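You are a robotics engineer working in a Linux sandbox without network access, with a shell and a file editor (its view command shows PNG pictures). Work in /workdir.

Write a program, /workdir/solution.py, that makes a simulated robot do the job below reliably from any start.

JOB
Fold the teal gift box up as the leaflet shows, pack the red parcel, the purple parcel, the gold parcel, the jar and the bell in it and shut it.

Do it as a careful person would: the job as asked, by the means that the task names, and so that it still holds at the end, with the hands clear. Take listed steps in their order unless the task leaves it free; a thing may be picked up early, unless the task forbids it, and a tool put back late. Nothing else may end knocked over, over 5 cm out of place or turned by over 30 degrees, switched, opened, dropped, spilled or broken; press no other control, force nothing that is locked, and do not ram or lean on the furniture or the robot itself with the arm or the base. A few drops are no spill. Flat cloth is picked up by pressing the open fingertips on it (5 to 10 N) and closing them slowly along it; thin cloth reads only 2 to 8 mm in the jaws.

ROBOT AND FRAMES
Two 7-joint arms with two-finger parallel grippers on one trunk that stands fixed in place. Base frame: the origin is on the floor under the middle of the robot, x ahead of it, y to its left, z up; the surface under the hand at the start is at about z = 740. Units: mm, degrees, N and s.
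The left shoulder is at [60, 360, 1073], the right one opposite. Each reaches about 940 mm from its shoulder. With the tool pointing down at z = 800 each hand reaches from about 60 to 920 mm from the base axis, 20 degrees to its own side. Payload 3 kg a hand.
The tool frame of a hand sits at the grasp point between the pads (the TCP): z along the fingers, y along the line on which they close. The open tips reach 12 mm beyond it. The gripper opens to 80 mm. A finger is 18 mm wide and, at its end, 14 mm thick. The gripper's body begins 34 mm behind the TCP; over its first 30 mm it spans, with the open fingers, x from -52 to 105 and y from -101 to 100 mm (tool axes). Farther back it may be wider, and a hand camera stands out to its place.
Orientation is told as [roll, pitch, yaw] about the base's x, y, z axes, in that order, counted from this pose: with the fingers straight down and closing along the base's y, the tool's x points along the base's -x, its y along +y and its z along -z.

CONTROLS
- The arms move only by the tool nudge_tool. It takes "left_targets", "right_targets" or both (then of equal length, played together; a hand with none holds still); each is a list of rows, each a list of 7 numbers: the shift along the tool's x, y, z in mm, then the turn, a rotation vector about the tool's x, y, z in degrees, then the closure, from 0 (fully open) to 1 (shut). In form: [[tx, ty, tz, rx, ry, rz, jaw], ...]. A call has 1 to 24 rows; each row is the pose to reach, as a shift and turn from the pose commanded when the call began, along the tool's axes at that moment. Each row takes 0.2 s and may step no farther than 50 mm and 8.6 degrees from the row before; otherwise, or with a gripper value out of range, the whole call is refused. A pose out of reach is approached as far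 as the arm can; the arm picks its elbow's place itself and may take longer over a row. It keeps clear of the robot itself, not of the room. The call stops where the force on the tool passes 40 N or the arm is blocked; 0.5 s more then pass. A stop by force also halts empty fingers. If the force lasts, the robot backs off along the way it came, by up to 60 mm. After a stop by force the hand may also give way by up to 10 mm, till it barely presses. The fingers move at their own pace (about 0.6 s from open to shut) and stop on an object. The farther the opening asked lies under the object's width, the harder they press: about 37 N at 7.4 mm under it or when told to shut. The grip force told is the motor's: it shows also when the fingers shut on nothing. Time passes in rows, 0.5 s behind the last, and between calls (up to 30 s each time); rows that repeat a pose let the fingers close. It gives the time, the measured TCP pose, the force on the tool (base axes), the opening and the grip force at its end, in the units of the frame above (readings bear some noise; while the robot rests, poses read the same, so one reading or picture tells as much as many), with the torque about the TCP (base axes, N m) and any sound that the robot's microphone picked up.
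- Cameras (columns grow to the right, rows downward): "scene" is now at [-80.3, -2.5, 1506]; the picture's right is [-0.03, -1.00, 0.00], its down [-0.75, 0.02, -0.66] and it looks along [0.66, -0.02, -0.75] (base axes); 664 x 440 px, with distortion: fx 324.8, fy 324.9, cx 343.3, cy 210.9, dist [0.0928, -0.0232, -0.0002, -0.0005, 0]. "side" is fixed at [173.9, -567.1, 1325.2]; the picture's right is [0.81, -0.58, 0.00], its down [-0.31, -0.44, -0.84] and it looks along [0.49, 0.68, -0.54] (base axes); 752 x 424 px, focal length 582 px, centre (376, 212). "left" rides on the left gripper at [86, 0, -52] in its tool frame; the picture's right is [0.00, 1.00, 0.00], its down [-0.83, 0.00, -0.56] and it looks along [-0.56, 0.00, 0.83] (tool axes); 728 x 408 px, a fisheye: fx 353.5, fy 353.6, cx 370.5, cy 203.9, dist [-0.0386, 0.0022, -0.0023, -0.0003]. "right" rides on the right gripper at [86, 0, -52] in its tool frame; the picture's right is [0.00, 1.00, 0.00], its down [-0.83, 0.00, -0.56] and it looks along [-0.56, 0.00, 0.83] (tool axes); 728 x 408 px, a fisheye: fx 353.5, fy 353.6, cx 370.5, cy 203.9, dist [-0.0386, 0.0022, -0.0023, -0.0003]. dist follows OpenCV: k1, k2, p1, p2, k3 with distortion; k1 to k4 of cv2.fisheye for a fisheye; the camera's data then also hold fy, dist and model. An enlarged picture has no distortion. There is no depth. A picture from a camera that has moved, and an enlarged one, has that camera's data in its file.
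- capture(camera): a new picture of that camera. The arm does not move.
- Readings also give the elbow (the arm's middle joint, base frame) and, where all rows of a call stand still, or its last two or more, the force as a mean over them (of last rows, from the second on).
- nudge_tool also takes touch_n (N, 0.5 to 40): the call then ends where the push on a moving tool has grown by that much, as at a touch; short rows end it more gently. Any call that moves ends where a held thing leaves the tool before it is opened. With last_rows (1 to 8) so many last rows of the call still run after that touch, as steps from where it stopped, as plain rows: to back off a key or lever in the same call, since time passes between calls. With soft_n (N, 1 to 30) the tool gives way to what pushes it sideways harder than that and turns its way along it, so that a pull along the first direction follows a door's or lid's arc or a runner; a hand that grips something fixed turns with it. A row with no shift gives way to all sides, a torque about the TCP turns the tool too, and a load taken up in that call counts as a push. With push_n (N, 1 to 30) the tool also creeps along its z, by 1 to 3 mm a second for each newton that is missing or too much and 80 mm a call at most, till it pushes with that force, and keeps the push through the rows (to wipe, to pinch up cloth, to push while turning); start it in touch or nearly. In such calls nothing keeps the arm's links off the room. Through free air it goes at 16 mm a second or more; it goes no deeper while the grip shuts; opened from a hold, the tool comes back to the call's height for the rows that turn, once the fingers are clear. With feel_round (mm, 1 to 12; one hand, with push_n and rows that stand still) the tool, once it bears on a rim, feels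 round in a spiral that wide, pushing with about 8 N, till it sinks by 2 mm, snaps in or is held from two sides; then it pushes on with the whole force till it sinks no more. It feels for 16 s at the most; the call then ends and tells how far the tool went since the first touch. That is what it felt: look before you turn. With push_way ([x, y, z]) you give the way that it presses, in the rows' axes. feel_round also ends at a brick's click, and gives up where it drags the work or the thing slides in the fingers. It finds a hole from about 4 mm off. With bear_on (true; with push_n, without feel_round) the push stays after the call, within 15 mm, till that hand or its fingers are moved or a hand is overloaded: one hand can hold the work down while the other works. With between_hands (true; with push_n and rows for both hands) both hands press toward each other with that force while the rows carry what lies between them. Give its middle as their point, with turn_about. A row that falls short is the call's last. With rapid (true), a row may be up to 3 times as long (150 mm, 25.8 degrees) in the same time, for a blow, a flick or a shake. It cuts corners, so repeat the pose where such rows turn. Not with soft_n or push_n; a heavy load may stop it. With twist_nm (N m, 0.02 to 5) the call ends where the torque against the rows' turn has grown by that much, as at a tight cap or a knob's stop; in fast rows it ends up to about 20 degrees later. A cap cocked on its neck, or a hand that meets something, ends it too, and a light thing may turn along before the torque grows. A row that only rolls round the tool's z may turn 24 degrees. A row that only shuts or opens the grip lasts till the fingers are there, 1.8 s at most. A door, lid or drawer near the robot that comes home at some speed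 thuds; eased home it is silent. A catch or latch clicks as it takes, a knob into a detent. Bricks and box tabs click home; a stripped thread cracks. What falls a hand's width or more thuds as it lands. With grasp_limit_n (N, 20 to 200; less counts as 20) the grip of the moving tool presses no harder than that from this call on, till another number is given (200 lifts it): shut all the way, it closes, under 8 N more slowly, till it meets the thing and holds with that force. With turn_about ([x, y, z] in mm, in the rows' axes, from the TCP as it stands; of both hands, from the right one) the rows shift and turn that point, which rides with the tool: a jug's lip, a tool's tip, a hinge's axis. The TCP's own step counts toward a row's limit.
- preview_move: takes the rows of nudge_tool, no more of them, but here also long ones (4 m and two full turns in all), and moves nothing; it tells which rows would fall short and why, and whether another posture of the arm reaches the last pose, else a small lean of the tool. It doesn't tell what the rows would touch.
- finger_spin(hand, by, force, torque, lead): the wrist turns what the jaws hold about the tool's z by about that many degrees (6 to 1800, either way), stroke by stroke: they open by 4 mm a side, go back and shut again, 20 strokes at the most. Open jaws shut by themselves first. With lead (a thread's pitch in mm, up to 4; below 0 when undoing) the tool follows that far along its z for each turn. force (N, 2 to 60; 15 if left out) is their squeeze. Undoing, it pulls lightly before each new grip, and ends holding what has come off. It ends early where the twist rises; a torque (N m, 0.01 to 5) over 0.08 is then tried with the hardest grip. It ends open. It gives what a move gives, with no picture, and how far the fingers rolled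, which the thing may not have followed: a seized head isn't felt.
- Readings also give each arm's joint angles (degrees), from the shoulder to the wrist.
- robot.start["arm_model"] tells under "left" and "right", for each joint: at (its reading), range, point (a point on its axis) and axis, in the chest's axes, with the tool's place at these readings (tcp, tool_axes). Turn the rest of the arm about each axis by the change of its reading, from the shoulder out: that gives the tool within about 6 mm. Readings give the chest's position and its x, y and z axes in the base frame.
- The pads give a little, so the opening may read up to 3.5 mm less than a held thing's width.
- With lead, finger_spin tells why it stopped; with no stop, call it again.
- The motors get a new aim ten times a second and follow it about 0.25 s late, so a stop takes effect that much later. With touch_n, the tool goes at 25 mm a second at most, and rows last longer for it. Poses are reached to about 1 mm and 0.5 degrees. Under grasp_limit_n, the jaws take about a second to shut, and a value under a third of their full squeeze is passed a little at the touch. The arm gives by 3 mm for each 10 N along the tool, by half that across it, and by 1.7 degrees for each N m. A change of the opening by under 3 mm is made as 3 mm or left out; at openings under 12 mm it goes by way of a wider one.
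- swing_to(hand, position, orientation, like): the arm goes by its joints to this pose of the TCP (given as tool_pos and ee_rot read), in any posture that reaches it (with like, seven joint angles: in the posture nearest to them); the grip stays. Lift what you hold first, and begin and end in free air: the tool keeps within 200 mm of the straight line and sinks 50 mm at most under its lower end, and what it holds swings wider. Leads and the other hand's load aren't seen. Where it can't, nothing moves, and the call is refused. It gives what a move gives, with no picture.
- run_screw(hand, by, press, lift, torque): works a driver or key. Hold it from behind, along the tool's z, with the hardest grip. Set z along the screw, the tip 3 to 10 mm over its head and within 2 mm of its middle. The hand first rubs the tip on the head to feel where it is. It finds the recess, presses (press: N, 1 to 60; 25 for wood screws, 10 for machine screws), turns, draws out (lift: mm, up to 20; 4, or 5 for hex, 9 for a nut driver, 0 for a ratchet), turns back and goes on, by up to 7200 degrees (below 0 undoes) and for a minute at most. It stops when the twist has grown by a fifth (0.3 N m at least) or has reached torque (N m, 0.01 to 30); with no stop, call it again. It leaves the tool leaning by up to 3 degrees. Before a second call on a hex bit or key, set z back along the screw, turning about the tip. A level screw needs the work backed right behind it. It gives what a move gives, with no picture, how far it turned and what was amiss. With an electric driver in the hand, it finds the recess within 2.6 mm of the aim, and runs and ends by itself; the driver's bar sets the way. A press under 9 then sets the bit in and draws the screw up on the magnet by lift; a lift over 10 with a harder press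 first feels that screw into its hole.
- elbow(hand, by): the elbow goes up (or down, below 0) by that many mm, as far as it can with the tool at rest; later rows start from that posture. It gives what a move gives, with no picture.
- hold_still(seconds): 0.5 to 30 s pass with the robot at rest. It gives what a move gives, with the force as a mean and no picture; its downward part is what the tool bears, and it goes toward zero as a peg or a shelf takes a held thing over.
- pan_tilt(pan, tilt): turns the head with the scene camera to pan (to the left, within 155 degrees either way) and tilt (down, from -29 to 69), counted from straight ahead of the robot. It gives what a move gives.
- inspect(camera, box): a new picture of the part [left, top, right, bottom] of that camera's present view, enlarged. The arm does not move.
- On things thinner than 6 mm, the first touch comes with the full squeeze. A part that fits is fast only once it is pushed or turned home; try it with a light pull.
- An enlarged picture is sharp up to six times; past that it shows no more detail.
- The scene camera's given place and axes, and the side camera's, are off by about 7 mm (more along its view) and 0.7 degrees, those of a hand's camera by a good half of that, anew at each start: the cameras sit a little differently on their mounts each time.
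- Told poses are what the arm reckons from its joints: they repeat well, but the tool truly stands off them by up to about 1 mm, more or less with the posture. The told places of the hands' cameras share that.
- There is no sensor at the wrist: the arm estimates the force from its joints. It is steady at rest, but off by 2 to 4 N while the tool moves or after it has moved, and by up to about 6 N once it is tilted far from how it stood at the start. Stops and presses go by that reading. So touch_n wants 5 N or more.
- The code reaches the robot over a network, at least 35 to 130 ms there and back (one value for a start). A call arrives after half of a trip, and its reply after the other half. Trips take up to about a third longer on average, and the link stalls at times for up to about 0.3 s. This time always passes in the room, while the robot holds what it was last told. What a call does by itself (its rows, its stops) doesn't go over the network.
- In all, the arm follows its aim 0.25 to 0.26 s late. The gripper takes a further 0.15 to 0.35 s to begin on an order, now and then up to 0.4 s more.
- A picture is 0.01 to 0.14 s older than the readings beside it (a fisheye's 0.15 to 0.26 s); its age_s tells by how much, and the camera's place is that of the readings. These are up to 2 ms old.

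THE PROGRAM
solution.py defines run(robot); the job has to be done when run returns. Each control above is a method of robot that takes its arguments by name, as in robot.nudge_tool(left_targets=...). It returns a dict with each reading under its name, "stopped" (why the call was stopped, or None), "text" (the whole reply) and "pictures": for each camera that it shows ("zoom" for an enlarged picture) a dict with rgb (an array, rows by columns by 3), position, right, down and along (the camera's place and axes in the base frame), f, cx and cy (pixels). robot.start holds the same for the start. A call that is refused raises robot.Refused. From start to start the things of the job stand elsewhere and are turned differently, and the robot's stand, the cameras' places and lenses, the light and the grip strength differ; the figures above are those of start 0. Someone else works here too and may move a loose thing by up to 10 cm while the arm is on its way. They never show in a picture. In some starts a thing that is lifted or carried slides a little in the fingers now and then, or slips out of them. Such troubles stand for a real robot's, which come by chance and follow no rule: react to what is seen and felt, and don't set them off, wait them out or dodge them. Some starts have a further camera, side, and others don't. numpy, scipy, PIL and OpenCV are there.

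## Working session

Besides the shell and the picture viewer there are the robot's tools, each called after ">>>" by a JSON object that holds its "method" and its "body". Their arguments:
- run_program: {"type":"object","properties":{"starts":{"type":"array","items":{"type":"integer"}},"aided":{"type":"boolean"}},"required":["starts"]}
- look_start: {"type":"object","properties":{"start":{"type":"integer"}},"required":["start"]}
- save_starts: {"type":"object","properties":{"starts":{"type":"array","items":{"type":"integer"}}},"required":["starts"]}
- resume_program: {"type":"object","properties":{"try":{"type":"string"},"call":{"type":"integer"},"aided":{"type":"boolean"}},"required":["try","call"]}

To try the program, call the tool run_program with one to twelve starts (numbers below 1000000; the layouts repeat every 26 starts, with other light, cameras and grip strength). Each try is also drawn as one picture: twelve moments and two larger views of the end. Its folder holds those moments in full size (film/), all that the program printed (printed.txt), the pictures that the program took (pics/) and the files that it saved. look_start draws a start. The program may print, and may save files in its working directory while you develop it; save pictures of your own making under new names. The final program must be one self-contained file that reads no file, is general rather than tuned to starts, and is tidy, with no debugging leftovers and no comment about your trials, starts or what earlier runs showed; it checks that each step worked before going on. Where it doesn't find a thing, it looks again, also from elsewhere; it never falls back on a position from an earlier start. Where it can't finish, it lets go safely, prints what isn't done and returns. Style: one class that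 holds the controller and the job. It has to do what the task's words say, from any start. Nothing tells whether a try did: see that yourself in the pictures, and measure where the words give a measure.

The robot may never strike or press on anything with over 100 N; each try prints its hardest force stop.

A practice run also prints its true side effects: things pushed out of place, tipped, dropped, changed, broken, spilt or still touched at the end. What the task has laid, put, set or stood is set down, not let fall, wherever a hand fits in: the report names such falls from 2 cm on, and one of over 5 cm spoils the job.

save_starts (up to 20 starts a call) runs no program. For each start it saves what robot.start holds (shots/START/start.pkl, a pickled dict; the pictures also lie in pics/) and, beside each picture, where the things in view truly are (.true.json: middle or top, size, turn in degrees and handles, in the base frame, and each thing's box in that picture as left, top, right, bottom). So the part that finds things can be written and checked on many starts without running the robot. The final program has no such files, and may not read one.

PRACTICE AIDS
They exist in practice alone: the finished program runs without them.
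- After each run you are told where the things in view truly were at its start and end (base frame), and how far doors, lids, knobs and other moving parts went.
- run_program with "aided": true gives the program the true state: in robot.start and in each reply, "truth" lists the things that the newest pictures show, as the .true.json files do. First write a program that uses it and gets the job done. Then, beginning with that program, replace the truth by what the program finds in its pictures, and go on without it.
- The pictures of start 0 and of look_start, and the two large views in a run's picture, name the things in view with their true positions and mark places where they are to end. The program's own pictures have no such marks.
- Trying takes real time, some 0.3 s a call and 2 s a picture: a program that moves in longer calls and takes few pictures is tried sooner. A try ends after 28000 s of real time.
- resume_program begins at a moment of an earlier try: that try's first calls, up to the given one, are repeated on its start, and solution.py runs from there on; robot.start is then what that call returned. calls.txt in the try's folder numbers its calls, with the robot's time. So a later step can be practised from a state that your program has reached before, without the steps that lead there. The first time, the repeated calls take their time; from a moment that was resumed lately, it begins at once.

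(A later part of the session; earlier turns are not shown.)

>>> {"method": "run_program", "body": {"starts": [1,13,72,28,35,36,64,17,19,21], "aided": true}}

```text
start 1: the program ran to its end; ended at 879 s after 575 calls; force stops 1, the hardest at 40 N; side effects: none; picture: runs/077_start1/film.png
truly, at the start (base frame, mm): teal gift box middle [667.0, 306.0, 741.0], turned 4.0 degrees; red parcel middle [556.0, 25.0, 757.0], turned 176.0 degrees; teal gift box inside top [666.0, 308.0, 743.0], turned 4.0 degrees; purple parcel middle [682.0, 33.0, 757.0], turned -87.0 degrees; gold parcel middle [867.0, -4.0, 757.0], turned 28.0 degrees; jar middle [763.0, -117.0, 756.0], turned 19.0 degrees; bell middle [545.0, -74.0, 757.0], turned -55.0 degrees; teal gift box left back ear middle [516.0, 392.0, 741.0], turned to 0.0 degrees (shut 90.0, open 0.0); red saddle middle [648.0, -245.0, 760.0], turned -5.0 degrees; yellow seat middle [553.0, -245.0, 751.0], turned 3.0 degrees; teal gift box left side middle [523.0, 296.0, 741.0], turned to 0.0 degrees (shut 90.0, open 0.0); teal gift box left lid wing middle [520.0, 488.0, 741.0], turned to 0.0 degrees (shut 90.0, open 0.0); teal gift box back wall middle [660.0, 403.0, 741.0], turned to -0.0 degrees (shut 90.0, open 0.0); red wheel with axle middle [568.0, -370.0, 768.0], turned -69.0 degrees; red wheel with axle middle [648.0, -370.0, 768.0], turned -69.0 degrees; teal gift box lid middle [654.0, 494.0, 741.0], turned to 0.0 degrees (shut 90.0, open 0.0)
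truly, at the end (base frame, mm): teal gift box middle [543.0, 183.0, 741.0], turned -90.0 degrees; red parcel middle [546.0, 257.0, 760.0], turned -180.0 degrees; teal gift box inside top [545.0, 183.0, 743.0], turned -90.0 degrees; purple parcel middle [480.0, -43.0, 765.0], turned -94.0 degrees; gold parcel middle [867.0, -4.0, 757.0], turned 28.0 degrees; jar middle [763.0, -117.0, 756.0], turned 19.0 degrees; bell middle [544.0, -95.0, 757.0], turned -56.0 degrees; rattle middle [523.0, 765.0, 780.0], turned -90.0 degrees; red wheel with axle middle [568.0, -370.0, 768.0], turned -69.0 degrees; teal gift box left side middle [543.0, 304.0, 764.0], turned to 91.2 degrees (shut 90.0, open 0.0); red wheel with axle middle [648.0, -370.0, 768.0], turned -69.0 degrees; teal gift box left lid wing middle [700.0, 311.0, 825.0], turned to 52.1 degrees (shut 90.0, open 0.0); teal gift box left front ear middle [472.0, 275.0, 763.0], turned to 89.6 degrees (shut 90.0, open 0.0); teal gift box left back ear middle [614.0, 279.0, 763.0], turned to 89.2 degrees (shut 90.0, open 0.0); green guard middle [623.0, -802.0, 762.0], turned -90.0 degrees; yellow seat middle [553.0, -245.0, 751.0], turned 3.0 degrees
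truly, parts that move: teal gift box left back ear turns from 90 (shut) to 0 (open) degrees: 0 at the start, -71.9 to 160.3 on the way, 89.2 at the end; teal gift box left side turns from 90 (shut) to 0 (open) degrees: 0 at the start, 0 to 158.6 on the way, 91.2 at the end; teal gift box left lid wing turns from 90 (shut) to 0 (open) degrees: 0 at the start, 0 to 93.9 on the way, 52.1 at the end; teal gift box back wall turns from 90 (shut) to 0 (open) degrees: -0 at the start, -1.4 to 47.8 on the way, 38.4 at the end; teal gift box lid turns from 90 (shut) to 0 (open) degrees: 0 at the start, -0.1 to 12.1 on the way, 0.1 at the end; teal gift box lid flap turns from 90 (shut) to 0 (open) degrees: 0 at the start, -2.7 to 105.6 on the way, 59.2 at the end; teal gift box front wall turns from 90 (shut) to 0 (open) degrees: -0 at the start, -0.1 to 91.2 on the way, 89.4 at the end; teal gift box right side turns from 90 (shut) to 0 (open) degrees: 0 at the start, 0 to 158.6 on the way, 91.6 at the end

start 13: the program ran to its end; ended at 124 s after 82 calls; force stops 0; side effects: wish box is still touched; wish box front is still touched; picture: runs/077_start13/film.png
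truly, at the start (base frame, mm): teal gift box middle [402.0, 179.0, 741.0], turned 19.0 degrees; red parcel middle [299.0, -54.0, 757.0], turned -152.0 degrees; teal gift box inside top [401.0, 180.0, 743.0], turned 19.0 degrees; purple parcel middle [625.0, -159.0, 757.0], turned -20.0 degrees; gold parcel middle [253.0, -198.0, 757.0], turned 94.0 degrees; jar middle [460.0, -80.0, 756.0], turned -15.0 degrees; bell middle [456.0, -173.0, 757.0], turned 2.0 degrees; wooden elephant middle [514.0, -452.0, 791.0], turned -86.0 degrees; red saddle middle [398.0, -345.0, 760.0], turned -5.0 degrees; wish box leaflet middle [716.0, 140.0, 873.0], turned -91.0 degrees; teal gift box right front ear middle [570.0, 132.0, 741.0], turned to -0.0 degrees (shut 90.0, open 0.0); teal gift box right side middle [538.0, 226.0, 741.0], turned to 0.0 degrees (shut 90.0, open 0.0); red wheel with axle middle [398.0, -470.0, 768.0], turned -69.0 degrees; teal gift box front wall middle [433.0, 87.0, 741.0], turned to -0.0 degrees (shut 90.0, open 0.0); teal gift box wall top middle [441.0, 63.0, 741.0], turned to -0.0 degrees (shut 90.0, open 0.0); teal gift box inner wall middle [450.0, 39.0, 741.0], turned to 0.0 degrees (shut 90.0, open 0.0)
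truly, at the end (base frame, mm): teal gift box middle [288.0, 142.0, 742.0], turned -26.0 degrees; red parcel middle [747.0, -204.0, 757.0], turned -150.0 degrees; teal gift box inside top [288.0, 144.0, 743.0], turned -26.0 degrees; purple parcel middle [625.0, -159.0, 757.0], turned -20.0 degrees; gold parcel middle [253.0, -198.0, 757.0], turned 94.0 degrees; jar middle [460.0, -80.0, 756.0], turned -15.0 degrees; bell middle [456.0, -173.0, 757.0], turned 2.0 degrees; teal gift box left side middle [167.0, 200.0, 761.0], turned to 57.4 degrees (shut 90.0, open 0.0); teal gift box left back ear middle [209.0, 287.0, 760.0], turned to 0.0 degrees (shut 90.0, open 0.0); teal gift box left front ear middle [124.0, 111.0, 760.0], turned to 0.0 degrees (shut 90.0, open 0.0); teal gift box back wall middle [330.0, 230.0, 742.0], turned to -0.1 degrees (shut 90.0, open 0.0); teal gift box front wall middle [246.0, 55.0, 742.0], turned to 0.0 degrees (shut 90.0, open 0.0); teal gift box wall top middle [235.0, 32.0, 742.0], turned to -0.0 degrees (shut 90.0, open 0.0); teal gift box left lid wing middle [249.0, 373.0, 742.0], turned to 0.1 degrees (shut 90.0, open 0.0); teal gift box inner wall middle [224.0, 9.0, 742.0], turned to -0.0 degrees (shut 90.0, open 0.0); teal gift box lid middle [369.0, 312.0, 741.0], turned to 0.1 degrees (shut 90.0, open 0.0)
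truly, parts that move: teal gift box right front ear turns from 90 (shut) to 0 (open) degrees: -0 at the start, -0 to 0.3 on the way, 0.3 at the end; teal gift box right side turns from 90 (shut) to 0 (open) degrees: 0 at the start, 0 to 0 on the way, 0 at the end; teal gift box front wall turns from 90 (shut) to 0 (open) degrees: -0 at the start, -0 to 0.3 on the way, 0 at the end; teal gift box wall top turns from 90 (shut) to 0 (open) degrees: -0 at the start, -0 to -0 on the way, -0 at the end; teal gift box inner wall turns from 90 (shut) to 0 (open) degrees: 0 at the start, 0 to 0 on the way, -0 at the end; teal gift box right lid wing turns from 90 (shut) to 0 (open) degrees: 0 at the start, 0 to 0.5 on the way, 0.5 at the end; teal gift box lid flap turns from 90 (shut) to 0 (open) degrees: 0 at the start, 0 to 0 on the way, -0 at the end; teal gift box right back ear turns from 90 (shut) to 0 (open) degrees: 0 at the start, 0 to 0.2 on the way, 0.2 at the end

start 72: the program ran to its end; ended at 894 s after 534 calls; force stops 0; side effects: wish parcel gold broken; gold parcel was let fall 4 cm into its place; picture: runs/077_start72/film.png
truly, at the start (base frame, mm): teal gift box middle [716.0, 222.0, 741.0], turned -1.0 degrees; red parcel middle [679.0, -84.0, 757.0], turned -72.0 degrees; teal gift box inside top [716.0, 223.0, 743.0], turned -1.0 degrees; purple parcel middle [697.0, -227.0, 757.0], turned -68.0 degrees; gold parcel middle [885.0, -185.0, 757.0], turned 151.0 degrees; jar middle [613.0, -191.0, 756.0], turned 149.0 degrees; bell middle [778.0, -214.0, 757.0], turned -80.0 degrees; yellow seat middle [653.0, -345.0, 751.0], turned 3.0 degrees; red wheel with axle middle [668.0, -470.0, 768.0], turned -69.0 degrees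; red saddle middle [748.0, -345.0, 760.0], turned -5.0 degrees; teal gift box left side middle [572.0, 224.0, 741.0], turned to 0.0 degrees (shut 90.0, open 0.0); teal gift box left back ear middle [574.0, 321.0, 741.0], turned to 0.0 degrees (shut 90.0, open 0.0); teal gift box left front ear middle [570.0, 125.0, 741.0], turned to -0.0 degrees (shut 90.0, open 0.0); red wheel with axle middle [748.0, -470.0, 768.0], turned -69.0 degrees; teal gift box left lid wing middle [585.0, 415.0, 741.0], turned to 0.0 degrees (shut 90.0, open 0.0); teal gift box back wall middle [718.0, 319.0, 741.0], turned to -0.0 degrees (shut 90.0, open 0.0)
truly, at the end (base frame, mm): teal gift box middle [651.0, 135.0, 741.0], turned -90.0 degrees; red parcel middle [657.0, 209.0, 760.0], turned 180.0 degrees; teal gift box inside top [653.0, 135.0, 743.0], turned -90.0 degrees; purple parcel middle [653.0, 140.0, 760.0], turned 0.0 degrees; gold parcel middle [845.0, -81.0, 757.0], turned 158.0 degrees; jar middle [613.0, -191.0, 756.0], turned 149.0 degrees; bell middle [778.0, -214.0, 757.0], turned -80.0 degrees; rattle middle [623.0, 665.0, 780.0], turned -90.0 degrees; red wheel with axle middle [668.0, -470.0, 768.0], turned -69.0 degrees; yellow seat middle [653.0, -345.0, 751.0], turned 3.0 degrees; red wheel with axle middle [748.0, -470.0, 768.0], turned -69.0 degrees; silver parcel middle [623.0, 780.0, 757.0], turned -88.0 degrees; teal gift box left front ear middle [580.0, 227.0, 763.0], turned to 89.6 degrees (shut 90.0, open 0.0); red saddle middle [748.0, -345.0, 760.0], turned -5.0 degrees; teal gift box left side middle [651.0, 256.0, 764.0], turned to 91.6 degrees (shut 90.0, open 0.0)
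truly, parts that move: teal gift box left side turns from 90 (shut) to 0 (open) degrees: 0 at the start, 0 to 158.6 on the way, 91.6 at the end; teal gift box left back ear turns from 90 (shut) to 0 (open) degrees: 0 at the start, -71.8 to 161 on the way, 89.5 at the end; teal gift box left front ear turns from 90 (shut) to 0 (open) degrees: -0 at the start, -71.9 to 157.3 on the way, 89.6 at the end; teal gift box left lid wing turns from 90 (shut) to 0 (open) degrees: 0 at the start, 0 to 93.5 on the way, 51.8 at the end; teal gift box back wall turns from 90 (shut) to 0 (open) degrees: -0 at the start, -1.6 to 47.7 on the way, 39.1 at the end; teal gift box lid flap turns from 90 (shut) to 0 (open) degrees: 0 at the start, -2.5 to 105.8 on the way, 59.2 at the end; teal gift box lid turns from 90 (shut) to 0 (open) degrees: 0 at the start, -0.1 to 12.9 on the way, 0.1 at the end; teal gift box right back ear turns from 90 (shut) to 0 (open) degrees: 0 at the start, -69.8 to 161.8 on the way, 90.3 at the end

start 28: the program ran to its end; ended at 709 s after 471 calls; force stops 1, the hardest at 40 N; side effects: none; picture: runs/077_start28/film.png
truly, at the start (base frame, mm): teal gift box middle [532.0, 159.0, 741.0], turned 18.0 degrees; red parcel middle [470.0, -79.0, 757.0], turned -2.0 degrees; teal gift box inside top [531.0, 160.0, 743.0], turned 18.0 degrees; purple parcel middle [808.0, -160.0, 757.0], turned -145.0 degrees; gold parcel middle [656.0, -165.0, 757.0], turned 176.0 degrees; jar middle [466.0, -269.0, 756.0], turned 79.0 degrees; bell middle [437.0, -186.0, 757.0], turned 104.0 degrees; teal gift box right side middle [669.0, 204.0, 741.0], turned to 0.0 degrees (shut 90.0, open 0.0); teal gift box right front ear middle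 [700.0, 109.0, 741.0], turned to -0.0 degrees (shut 90.0, open 0.0); red saddle middle [548.0, -395.0, 760.0], turned -5.0 degrees; teal gift box front wall middle [562.0, 67.0, 741.0], turned to -0.0 degrees (shut 90.0, open 0.0); yellow seat middle [453.0, -395.0, 751.0], turned 3.0 degrees; teal gift box right back ear middle [639.0, 295.0, 741.0], turned to 0.0 degrees (shut 90.0, open 0.0); teal gift box wall top middle [570.0, 42.0, 741.0], turned to -0.0 degrees (shut 90.0, open 0.0); teal gift box back wall middle [502.0, 251.0, 741.0], turned to -0.0 degrees (shut 90.0, open 0.0); teal gift box inner wall middle [578.0, 18.0, 741.0], turned to -0.0 degrees (shut 90.0, open 0.0)
truly, at the end (base frame, mm): teal gift box middle [489.0, 200.0, 741.0], turned -90.0 degrees; red parcel middle [496.0, 277.0, 760.0], turned 0.0 degrees; teal gift box inside top [490.0, 200.0, 743.0], turned -90.0 degrees; purple parcel middle [493.0, 227.0, 760.0], turned 180.0 degrees; gold parcel middle [494.0, 126.0, 760.0], turned 180.0 degrees; jar middle [471.0, 176.0, 759.0], turned 117.0 degrees; bell middle [522.0, 178.0, 760.0], turned 130.0 degrees; rattle middle [423.0, 615.0, 780.0], turned -90.0 degrees; red wheel with axle middle [468.0, -520.0, 768.0], turned -69.0 degrees; red wheel with axle middle [548.0, -520.0, 768.0], turned -69.0 degrees; wooden elephant middle [664.0, -502.0, 791.0], turned -86.0 degrees; red saddle middle [548.0, -395.0, 760.0], turned -5.0 degrees; yellow seat middle [453.0, -395.0, 751.0], turned 3.0 degrees; silver parcel middle [423.0, 730.0, 757.0], turned -88.0 degrees; teal gift box left side middle [489.0, 321.0, 764.0], turned to 90.5 degrees (shut 90.0, open 0.0); teal gift box left lid wing middle [494.0, 317.0, 767.0], turned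 to 87.7 degrees (shut 90.0, open 0.0)
truly, parts that move: teal gift box right side turns from 90 (shut) to 0 (open) degrees: 0 at the start, 0 to 158.9 on the way, 90.2 at the end; teal gift box right front ear turns from 90 (shut) to 0 (open) degrees: -0 at the start, -72.7 to 158.9 on the way, 89.6 at the end; teal gift box front wall turns from 90 (shut) to 0 (open) degrees: -0 at the start, -0 to 91.2 on the way, 89.4 at the end; teal gift box right back ear turns from 90 (shut) to 0 (open) degrees: 0 at the start, -72.7 to 160.7 on the way, 89.4 at the end; teal gift box wall top turns from 90 (shut) to 0 (open) degrees: -0 at the start, -0 to 99.1 on the way, 80.9 at the end; teal gift box back wall turns from 90 (shut) to 0 (open) degrees: -0 at the start, -1.5 to 90.6 on the way, 87.3 at the end; teal gift box inner wall turns from 90 (shut) to 0 (open) degrees: -0 at the start, -0 to 105.9 on the way, 98.1 at the end; teal gift box lid flap turns from 90 (shut) to 0 (open) degrees: 0 at the start, -2.4 to 116.5 on the way, 84.7 at the end

start 35: the program ran to its end; ended at 84 s after 47 calls; force stops 0; side effects: none; picture: runs/077_start35/film.png
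truly, at the start (base frame, mm): teal gift box middle [598.0, 191.0, 741.0], turned 27.0 degrees; red parcel middle [555.0, -41.0, 757.0], turned 4.0 degrees; teal gift box inside top [597.0, 192.0, 743.0], turned 27.0 degrees; purple parcel middle [666.0, -168.0, 757.0], turned 40.0 degrees; gold parcel middle [444.0, -98.0, 757.0], turned -95.0 degrees; jar middle [757.0, -212.0, 756.0], turned 0.0 degrees; bell middle [558.0, -177.0, 757.0], turned -159.0 degrees; teal gift box left side middle [470.0, 125.0, 741.0], turned to 0.0 degrees (shut 90.0, open 0.0); teal gift box left back ear middle [426.0, 210.0, 741.0], turned to 0.0 degrees (shut 90.0, open 0.0); teal gift box back wall middle [554.0, 277.0, 741.0], turned to -0.0 degrees (shut 90.0, open 0.0); red saddle middle [598.0, -345.0, 760.0], turned -5.0 degrees; yellow seat middle [503.0, -345.0, 751.0], turned 3.0 degrees; teal gift box left lid wing middle [392.0, 299.0, 741.0], turned to 0.0 degrees (shut 90.0, open 0.0); teal gift box left front ear middle [515.0, 36.0, 741.0], turned to -0.0 degrees (shut 90.0, open 0.0); teal gift box front wall middle [642.0, 104.0, 741.0], turned to -0.0 degrees (shut 90.0, open 0.0); teal gift box lid middle [512.0, 358.0, 741.0], turned to -0.0 degrees (shut 90.0, open 0.0)
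truly, at the end (base frame, mm): teal gift box middle [598.0, 191.0, 741.0], turned 27.0 degrees; red parcel middle [555.0, -41.0, 757.0], turned 4.0 degrees; teal gift box inside top [597.0, 192.0, 743.0], turned 27.0 degrees; purple parcel middle [666.0, -168.0, 757.0], turned 40.0 degrees; gold parcel middle [444.0, -98.0, 757.0], turned -95.0 degrees; jar middle [757.0, -212.0, 756.0], turned 0.0 degrees; bell middle [558.0, -177.0, 757.0], turned -159.0 degrees; rattle middle [473.0, 665.0, 780.0], turned -90.0 degrees; red wheel with axle middle [518.0, -470.0, 768.0], turned -69.0 degrees; red wheel with axle middle [598.0, -470.0, 768.0], turned -69.0 degrees; teal gift box lid flap middle [472.0, 436.0, 741.0], turned to 0.0 degrees (shut 90.0, open 0.0); teal gift box lid middle [512.0, 358.0, 741.0], turned to -0.0 degrees (shut 90.0, open 0.0); yellow seat middle [503.0, -345.0, 751.0], turned 3.0 degrees; wooden elephant middle [714.0, -452.0, 791.0], turned -86.0 degrees; teal gift box right lid wing middle [630.0, 422.0, 741.0], turned to 0.0 degrees (shut 90.0, open 0.0); red saddle middle [598.0, -345.0, 760.0], turned -5.0 degrees
truly, parts that move: teal gift box left side turns from 90 (shut) to 0 (open) degrees: 0 at the start, 0 to 0 on the way, 0 at the end; teal gift box left back ear turns from 90 (shut) to 0 (open) degrees: 0 at the start, 0 to 0 on the way, 0 at the end; teal gift box back wall turns from 90 (shut) to 0 (open) degrees: -0 at the start, -0 to -0 on the way, -0 at the end; teal gift box left lid wing turns from 90 (shut) to 0 (open) degrees: 0 at the start, 0 to 0 on the way, 0 at the end; teal gift box left front ear turns from 90 (shut) to 0 (open) degrees: -0 at the start, -0 to -0 on the way, -0 at the end; teal gift box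 front wall turns from 90 (shut) to 0 (open) degrees: -0 at the start, -0 to -0 on the way, -0 at the end; teal gift box lid turns from 90 (shut) to 0 (open) degrees: -0 at the start, -0 to -0 on the way, -0 at the end; teal gift box lid flap turns from 90 (shut) to 0 (open) degrees: 0 at the start, 0 to 0 on the way, 0 at the end

start 36: the program ran to its end; ended at 747 s after 495 calls; force stops 0; side effects: none; picture: runs/077_start36/film.png
truly, at the start (base frame, mm): teal gift box middle [603.0, 225.0, 741.0], turned 27.0 degrees; red parcel middle [748.0, -289.0, 757.0], turned 54.0 degrees; teal gift box inside top [602.0, 226.0, 743.0], turned 27.0 degrees; purple parcel middle [605.0, -95.0, 757.0], turned 17.0 degrees; gold parcel middle [742.0, -109.0, 757.0], turned -35.0 degrees; jar middle [483.0, -126.0, 756.0], turned -85.0 degrees; bell middle [486.0, -238.0, 757.0], turned -94.0 degrees; teal gift box left back ear middle [431.0, 244.0, 741.0], turned to 0.0 degrees (shut 90.0, open 0.0); teal gift box left side middle [475.0, 158.0, 741.0], turned to 0.0 degrees (shut 90.0, open 0.0); teal gift box back wall middle [558.0, 311.0, 741.0], turned to -0.0 degrees (shut 90.0, open 0.0); teal gift box left lid wing middle [396.0, 333.0, 741.0], turned to 0.0 degrees (shut 90.0, open 0.0); red saddle middle [598.0, -395.0, 760.0], turned -5.0 degrees; teal gift box left front ear middle [521.0, 70.0, 741.0], turned to -0.0 degrees (shut 90.0, open 0.0); teal gift box lid middle [516.0, 392.0, 741.0], turned to -0.0 degrees (shut 90.0, open 0.0); yellow seat middle [503.0, -395.0, 751.0], turned 3.0 degrees; teal gift box front wall middle [648.0, 139.0, 741.0], turned to -0.0 degrees (shut 90.0, open 0.0)
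truly, at the end (base frame, mm): teal gift box middle [491.0, 166.0, 741.0], turned -90.0 degrees; red parcel middle [495.0, 244.0, 760.0], turned 0.0 degrees; teal gift box inside top [493.0, 166.0, 743.0], turned -90.0 degrees; purple parcel middle [496.0, 194.0, 760.0], turned 0.0 degrees; gold parcel middle [498.0, 94.0, 760.0], turned 0.0 degrees; jar middle [473.0, 144.0, 759.0], turned -65.0 degrees; bell middle [525.0, 145.0, 760.0], turned -59.0 degrees; rattle middle [473.0, 615.0, 780.0], turned -90.0 degrees; red wheel with axle middle [518.0, -520.0, 768.0], turned -69.0 degrees; red wheel with axle middle [598.0, -520.0, 768.0], turned -69.0 degrees; yellow seat middle [503.0, -395.0, 751.0], turned 3.0 degrees; red saddle middle [598.0, -395.0, 760.0], turned -5.0 degrees; silver parcel middle [473.0, 730.0, 757.0], turned -88.0 degrees; wooden elephant middle [714.0, -501.0, 791.0], turned -86.0 degrees; hamper tray middle [653.0, 690.0, 755.0], turned -90.0 degrees; teal gift box left side middle [491.0, 287.0, 764.0], turned to 90.6 degrees (shut 90.0, open 0.0)
truly, parts that move: teal gift box left back ear turns from 90 (shut) to 0 (open) degrees: 0 at the start, -74.3 to 159.5 on the way, 89.4 at the end; teal gift box left side turns from 90 (shut) to 0 (open) degrees: 0 at the start, 0 to 159.4 on the way, 90.6 at the end; teal gift box back wall turns from 90 (shut) to 0 (open) degrees: -0 at the start, -1.4 to 90.5 on the way, 87.3 at the end; teal gift box left lid wing turns from 90 (shut) to 0 (open) degrees: 0 at the start, 0 to 96.5 on the way, 87.7 at the end; teal gift box left front ear turns from 90 (shut) to 0 (open) degrees: -0 at the start, -74.3 to 159.3 on the way, 89.6 at the end; teal gift box lid turns from 90 (shut) to 0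 (open) degrees: -0 at the start, -0.1 to 94.5 on the way, 94.5 at the end; teal gift box front wall turns from 90 (shut) to 0 (open) degrees: -0 at the start, -0 to 91.3 on the way, 89.4 at the end; teal gift box lid flap turns from 90 (shut) to 0 (open) degrees: 0 at the start, -2.8 to 116.7 on the way, 85.2 at the end

start 64: the program ran to its end; ended at 808 s after 557 calls; force stops 0; side effects: none; picture: runs/077_start64/film.png
truly, at the start (base frame, mm): teal gift box middle [601.0, 323.0, 741.0], turned 14.0 degrees; red parcel middle [496.0, 24.0, 757.0], turned -20.0 degrees; teal gift box inside top [601.0, 324.0, 743.0], turned 14.0 degrees; purple parcel middle [595.0, -87.0, 757.0], turned -45.0 degrees; gold parcel middle [774.0, 47.0, 757.0], turned -115.0 degrees; jar middle [817.0, -78.0, 756.0], turned 142.0 degrees; bell middle [698.0, -48.0, 757.0], turned -92.0 degrees; teal gift box back wall middle [578.0, 417.0, 741.0], turned to -0.0 degrees (shut 90.0, open 0.0); teal gift box left side middle [462.0, 288.0, 741.0], turned to 0.0 degrees (shut 90.0, open 0.0); teal gift box front wall middle [625.0, 229.0, 741.0], turned to -0.0 degrees (shut 90.0, open 0.0); teal gift box left back ear middle [439.0, 381.0, 741.0], turned to 0.0 degrees (shut 90.0, open 0.0); teal gift box wall top middle [631.0, 204.0, 741.0], turned to -0.0 degrees (shut 90.0, open 0.0); teal gift box lid middle [556.0, 505.0, 741.0], turned to 0.0 degrees (shut 90.0, open 0.0); teal gift box left front ear middle [486.0, 192.0, 741.0], turned to -0.0 degrees (shut 90.0, open 0.0); teal gift box right side middle [741.0, 358.0, 741.0], turned to 0.0 degrees (shut 90.0, open 0.0); red saddle middle [598.0, -245.0, 760.0], turned -5.0 degrees
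truly, at the end (base frame, mm): teal gift box middle [483.0, 280.0, 741.0], turned -90.0 degrees; red parcel middle [487.0, 358.0, 760.0], turned 0.0 degrees; teal gift box inside top [485.0, 280.0, 743.0], turned -90.0 degrees; purple parcel middle [485.0, 308.0, 760.0], turned 0.0 degrees; gold parcel middle [490.0, 207.0, 760.0], turned -180.0 degrees; jar middle [461.0, 260.0, 759.0], turned 166.0 degrees; bell middle [513.0, 258.0, 760.0], turned -68.0 degrees; teal gift box left lid wing middle [488.0, 398.0, 767.0], turned to 87.8 degrees (shut 90.0, open 0.0); teal gift box left side middle [483.0, 401.0, 764.0], turned to 91.2 degrees (shut 90.0, open 0.0); teal gift box left back ear middle [554.0, 376.0, 763.0], turned to 89.4 degrees (shut 90.0, open 0.0); teal gift box left front ear middle [412.0, 373.0, 763.0], turned to 89.6 degrees (shut 90.0, open 0.0); red wheel with axle middle [518.0, -370.0, 768.0], turned -69.0 degrees; rattle middle [473.0, 765.0, 780.0], turned -90.0 degrees; red wheel with axle middle [598.0, -370.0, 768.0], turned -69.0 degrees; teal gift box lid middle [490.0, 280.0, 784.0], turned to 95.0 degrees (shut 90.0, open 0.0); teal gift box wall top middle [412.0, 280.0, 787.0], turned to 81.9 degrees (shut 90.0, open 0.0)
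truly, parts that move: teal gift box back wall turns from 90 (shut) to 0 (open) degrees: -0 at the start, -1.4 to 90.5 on the way, 87.3 at the end; teal gift box left side turns from 90 (shut) to 0 (open) degrees: 0 at the start, 0 to 159.2 on the way, 91.2 at the end; teal gift box front wall turns from 90 (shut) to 0 (open) degrees: -0 at the start, -0.8 to 91 on the way, 89.4 at the end; teal gift box left back ear turns from 90 (shut) to 0 (open) degrees: 0 at the start, -73.8 to 160.6 on the way, 89.4 at the end; teal gift box wall top turns from 90 (shut) to 0 (open) degrees: -0 at the start, -0 to 99.3 on the way, 81.9 at the end; teal gift box lid turns from 90 (shut) to 0 (open) degrees: 0 at the start, -0.1 to 95 on the way, 95 at the end; teal gift box left front ear turns from 90 (shut) to 0 (open) degrees: -0 at the start, -73.8 to 171.8 on the way, 89.6 at the end; teal gift box right side turns from 90 (shut) to 0 (open) degrees: 0 at the start, 0 to 158.8 on the way, 89.9 at the end

start 17: the program ran to its end; ended at 768 s after 483 calls; force stops 0; side effects: none; picture: runs/077_start17/film.png
truly, at the start (base frame, mm): teal gift box middle [674.0, 111.0, 741.0], turned 7.0 degrees; red parcel middle [553.0, -191.0, 757.0], turned -28.0 degrees; teal gift box inside top [674.0, 112.0, 743.0], turned 7.0 degrees; purple parcel middle [681.0, -176.0, 757.0], turned -63.0 degrees; gold parcel middle [566.0, -303.0, 757.0], turned 28.0 degrees; jar middle [681.0, -283.0, 756.0], turned -132.0 degrees; bell middle [788.0, -197.0, 757.0], turned -123.0 degrees; teal gift box left side middle [531.0, 93.0, 741.0], turned to 0.0 degrees (shut 90.0, open 0.0); teal gift box left back ear middle [519.0, 188.0, 741.0], turned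 to 0.0 degrees (shut 90.0, open 0.0); teal gift box left front ear middle [544.0, -6.0, 741.0], turned to -0.0 degrees (shut 90.0, open 0.0); yellow seat middle [553.0, -445.0, 751.0], turned 3.0 degrees; teal gift box left lid wing middle [517.0, 283.0, 741.0], turned to 0.0 degrees (shut 90.0, open 0.0); red saddle middle [648.0, -445.0, 760.0], turned -5.0 degrees; teal gift box back wall middle [662.0, 207.0, 741.0], turned to -0.0 degrees (shut 90.0, open 0.0); teal gift box front wall middle [687.0, 15.0, 741.0], turned to -0.0 degrees (shut 90.0, open 0.0); red wheel with axle middle [568.0, -570.0, 768.0], turned -69.0 degrees
truly, at the end (base frame, mm): teal gift box middle [546.0, 151.0, 741.0], turned -90.0 degrees; red parcel middle [553.0, 230.0, 760.0], turned -1.0 degrees; teal gift box inside top [548.0, 151.0, 743.0], turned -90.0 degrees; purple parcel middle [549.0, 180.0, 760.0], turned -1.0 degrees; gold parcel middle [551.0, 80.0, 760.0], turned -1.0 degrees; bell middle [580.0, 128.0, 760.0], turned -86.0 degrees; rattle middle [523.0, 565.0, 780.0], turned -90.0 degrees; red wheel with axle middle [568.0, -570.0, 768.0], turned -69.0 degrees; yellow seat middle [553.0, -445.0, 751.0], turned 3.0 degrees; silver parcel middle [523.0, 680.0, 757.0], turned -88.0 degrees; red wheel with axle middle [648.0, -570.0, 768.0], turned -69.0 degrees; red saddle middle [648.0, -445.0, 760.0], turned -5.0 degrees; wooden elephant middle [764.0, -552.0, 791.0], turned -86.0 degrees; hamper tray middle [703.0, 640.0, 755.0], turned -90.0 degrees; teal gift box left side middle [547.0, 272.0, 764.0], turned to 89.9 degrees (shut 90.0, open 0.0); folded teal t-shirt middle [701.0, 684.0, 754.0], turned -90.0 degrees
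truly, parts that move: teal gift box left side turns from 90 (shut) to 0 (open) degrees: 0 at the start, 0 to 158.9 on the way, 89.9 at the end; teal gift box left back ear turns from 90 (shut) to 0 (open) degrees: 0 at the start, -72.8 to 160.2 on the way, 89.4 at the end; teal gift box left front ear turns from 90 (shut) to 0 (open) degrees: -0 at the start, -72.8 to 158.4 on the way, 89.6 at the end; teal gift box left lid wing turns from 90 (shut) to 0 (open) degrees: 0 at the start, 0 to 93.8 on the way, 87.6 at the end; teal gift box back wall turns from 90 (shut) to 0 (open) degrees: -0 at the start, -1.7 to 90.5 on the way, 87.2 at the end; teal gift box front wall turns from 90 (shut) to 0 (open) degrees: -0 at the start, -0.2 to 91.1 on the way, 89.4 at the end; teal gift box lid flap turns from 90 (shut) to 0 (open) degrees: 0 at the start, -2.5 to 116 on the way, 86.1 at the end; teal gift box lid turns from 90 (shut) to 0 (open) degrees: 0 at the start, -0.1 to 93.5 on the way, 93.5 at the end

start 19: the program ran to its end; ended at 819 s after 530 calls; force stops 0; side effects: none; picture: runs/077_start19/film.png
truly, at the start (base frame, mm): teal gift box middle [709.0, 256.0, 741.0], turned 23.0 degrees; red parcel middle [593.0, -125.0, 757.0], turned 109.0 degrees; teal gift box inside top [708.0, 258.0, 743.0], turned 23.0 degrees; purple parcel middle [686.0, -49.0, 757.0], turned -86.0 degrees; gold parcel middle [787.0, -179.0, 757.0], turned -170.0 degrees; jar middle [781.0, -78.0, 756.0], turned -134.0 degrees; bell middle [578.0, 6.0, 757.0], turned -14.0 degrees; red saddle middle [698.0, -345.0, 760.0], turned -5.0 degrees; yellow seat middle [603.0, -345.0, 751.0], turned 3.0 degrees; teal gift box left side middle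 [576.0, 201.0, 741.0], turned to 0.0 degrees (shut 90.0, open 0.0); teal gift box left back ear middle [539.0, 289.0, 741.0], turned to 0.0 degrees (shut 90.0, open 0.0); teal gift box back wall middle [671.0, 345.0, 741.0], turned to -0.0 degrees (shut 90.0, open 0.0); red wheel with axle middle [618.0, -470.0, 768.0], turned -69.0 degrees; teal gift box left lid wing middle [511.0, 381.0, 741.0], turned to 0.0 degrees (shut 90.0, open 0.0); teal gift box left front ear middle [614.0, 109.0, 741.0], turned to -0.0 degrees (shut 90.0, open 0.0); red wheel with axle middle [698.0, -470.0, 768.0], turned -69.0 degrees
truly, at the end (base frame, mm): teal gift box middle [587.0, 182.0, 741.0], turned -90.0 degrees; red parcel middle [594.0, 259.0, 760.0], turned 0.0 degrees; teal gift box inside top [589.0, 182.0, 743.0], turned -90.0 degrees; purple parcel middle [591.0, 209.0, 760.0], turned -180.0 degrees; gold parcel middle [594.0, 108.0, 760.0], turned -180.0 degrees; jar middle [569.0, 160.0, 759.0], turned -105.0 degrees; bell middle [618.0, 160.0, 760.0], turned 22.0 degrees; rattle middle [573.0, 665.0, 780.0], turned -90.0 degrees; red wheel with axle middle [618.0, -470.0, 768.0], turned -69.0 degrees; red wheel with axle middle [698.0, -470.0, 768.0], turned -69.0 degrees; yellow seat middle [603.0, -345.0, 751.0], turned 3.0 degrees; teal gift box left side middle [586.0, 303.0, 764.0], turned to 90.1 degrees (shut 90.0, open 0.0); teal gift box left lid wing middle [591.0, 299.0, 768.0], turned to 87.7 degrees (shut 90.0, open 0.0); silver parcel middle [573.0, 780.0, 757.0], turned -88.0 degrees; teal gift box left front ear middle [516.0, 274.0, 764.0], turned to 89.6 degrees (shut 90.0, open 0.0); red saddle middle [698.0, -345.0, 760.0], turned -5.0 degrees
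truly, parts that move: teal gift box left side turns from 90 (shut) to 0 (open) degrees: 0 at the start, 0 to 159.1 on the way, 90.1 at the end; teal gift box left back ear turns from 90 (shut) to 0 (open) degrees: 0 at the start, -73.4 to 159.3 on the way, 89.4 at the end; teal gift box back wall turns from 90 (shut) to 0 (open) degrees: -0 at the start, -1.4 to 90.5 on the way, 87.2 at the end; teal gift box left lid wing turns from 90 (shut) to 0 (open) degrees: 0 at the start, 0 to 93.5 on the way, 87.7 at the end; teal gift box left front ear turns from 90 (shut) to 0 (open) degrees: -0 at the start, -73.5 to 157.5 on the way, 89.6 at the end; teal gift box lid flap turns from 90 (shut) to 0 (open) degrees: 0 at the start, -2.2 to 115.5 on the way, 86 at the end; teal gift box lid turns from 90 (shut) to 0 (open) degrees: 0 at the start, -0.1 to 93.6 on the way, 93.6 at the end; teal gift box front wall turns from 90 (shut) to 0 (open) degrees: -0 at the start, -0.2 to 91.2 on the way, 89.4 at the end

start 21: the program ran to its end; ended at 741 s after 479 calls; force stops 0; side effects: wish parcel red broken; picture: runs/077_start21/film.png
truly, at the start (base frame, mm): teal gift box middle [656.0, 169.0, 741.0], turned -29.0 degrees; red parcel middle [548.0, -86.0, 757.0], turned 163.0 degrees; teal gift box inside top [657.0, 171.0, 743.0], turned -29.0 degrees; purple parcel middle [646.0, -215.0, 757.0], turned -10.0 degrees; gold parcel middle [792.0, -71.0, 757.0], turned -147.0 degrees; jar middle [526.0, -219.0, 756.0], turned -113.0 degrees; bell middle [684.0, -89.0, 757.0], turned 24.0 degrees; teal gift box left side middle [530.0, 238.0, 741.0], turned to 0.0 degrees (shut 90.0, open 0.0); teal gift box left back ear middle [576.0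, 323.0, 741.0], turned to 0.0 degrees (shut 90.0, open 0.0); teal gift box left front ear middle [482.0, 151.0, 741.0], turned to -0.0 degrees (shut 90.0, open 0.0); teal gift box back wall middle [703.0, 254.0, 741.0], turned to -0.0 degrees (shut 90.0, open 0.0); teal gift box front wall middle [610.0, 84.0, 741.0], turned to -0.0 degrees (shut 90.0, open 0.0); teal gift box left lid wing middle [630.0, 401.0, 741.0], turned to 0.0 degrees (shut 90.0, open 0.0); teal gift box wall top middle [597.0, 62.0, 741.0], turned to -0.0 degrees (shut 90.0, open 0.0); teal gift box inner wall middle [585.0, 39.0, 741.0], turned to 0.0 degrees (shut 90.0, open 0.0); teal gift box lid middle [747.0, 334.0, 741.0], turned to 0.0 degrees (shut 90.0, open 0.0)
truly, at the end (base frame, mm): teal gift box middle [547.0, 190.0, 741.0], turned -90.0 degrees; red parcel middle [549.0, -82.0, 757.0], turned 163.0 degrees; teal gift box inside top [549.0, 190.0, 743.0], turned -90.0 degrees; purple parcel middle [646.0, -215.0, 757.0], turned -10.0 degrees; gold parcel middle [792.0, -71.0, 757.0], turned -147.0 degrees; jar middle [526.0, -219.0, 756.0], turned -113.0 degrees; bell middle [684.0, -89.0, 757.0], turned 24.0 degrees; rattle middle [523.0, 665.0, 780.0], turned -90.0 degrees; red wheel with axle middle [568.0, -470.0, 768.0], turned -69.0 degrees; red wheel with axle middle [648.0, -470.0, 768.0], turned -69.0 degrees; yellow seat middle [553.0, -345.0, 751.0], turned 3.0 degrees; teal gift box left side middle [547.0, 311.0, 764.0], turned to 91.7 degrees (shut 90.0, open 0.0); silver parcel middle [523.0, 780.0, 757.0], turned -88.0 degrees; red saddle middle [648.0, -345.0, 760.0], turned -5.0 degrees; teal gift box left front ear middle [476.0, 282.0, 763.0], turned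 to 89.6 degrees (shut 90.0, open 0.0); teal gift box left lid wing middle [704.0, 318.0, 826.0], turned to 52.4 degrees (shut 90.0, open 0.0)
truly, parts that move: teal gift box left side turns from 90 (shut) to 0 (open) degrees: 0 at the start, 0 to 158.9 on the way, 91.7 at the end; teal gift box left back ear turns from 90 (shut) to 0 (open) degrees: 0 at the start, -72.6 to 160.9 on the way, 89.3 at the end; teal gift box left front ear turns from 90 (shut) to 0 (open) degrees: -0 at the start, -72.6 to 158.2 on the way, 89.6 at the end; teal gift box back wall turns from 90 (shut) to 0 (open) degrees: -0 at the start, -1.4 to 47.9 on the way, 38.9 at the end; teal gift box front wall turns from 90 (shut) to 0 (open) degrees: -0 at the start, -0.2 to 91.3 on the way, 89.4 at the end; teal gift box left lid wing turns from 90 (shut) to 0 (open) degrees: 0 at the start, -0.1 to 93.6 on the way, 52.4 at the end; teal gift box wall top turns from 90 (shut) to 0 (open) degrees: -0 at the start, -0.1 to 99.2 on the way, 81.4 at the end; teal gift box inner wall turns from 90 (shut) to 0 (open) degrees: 0 at the start, 0 to 103.4 on the way, 97.6 at the end
```

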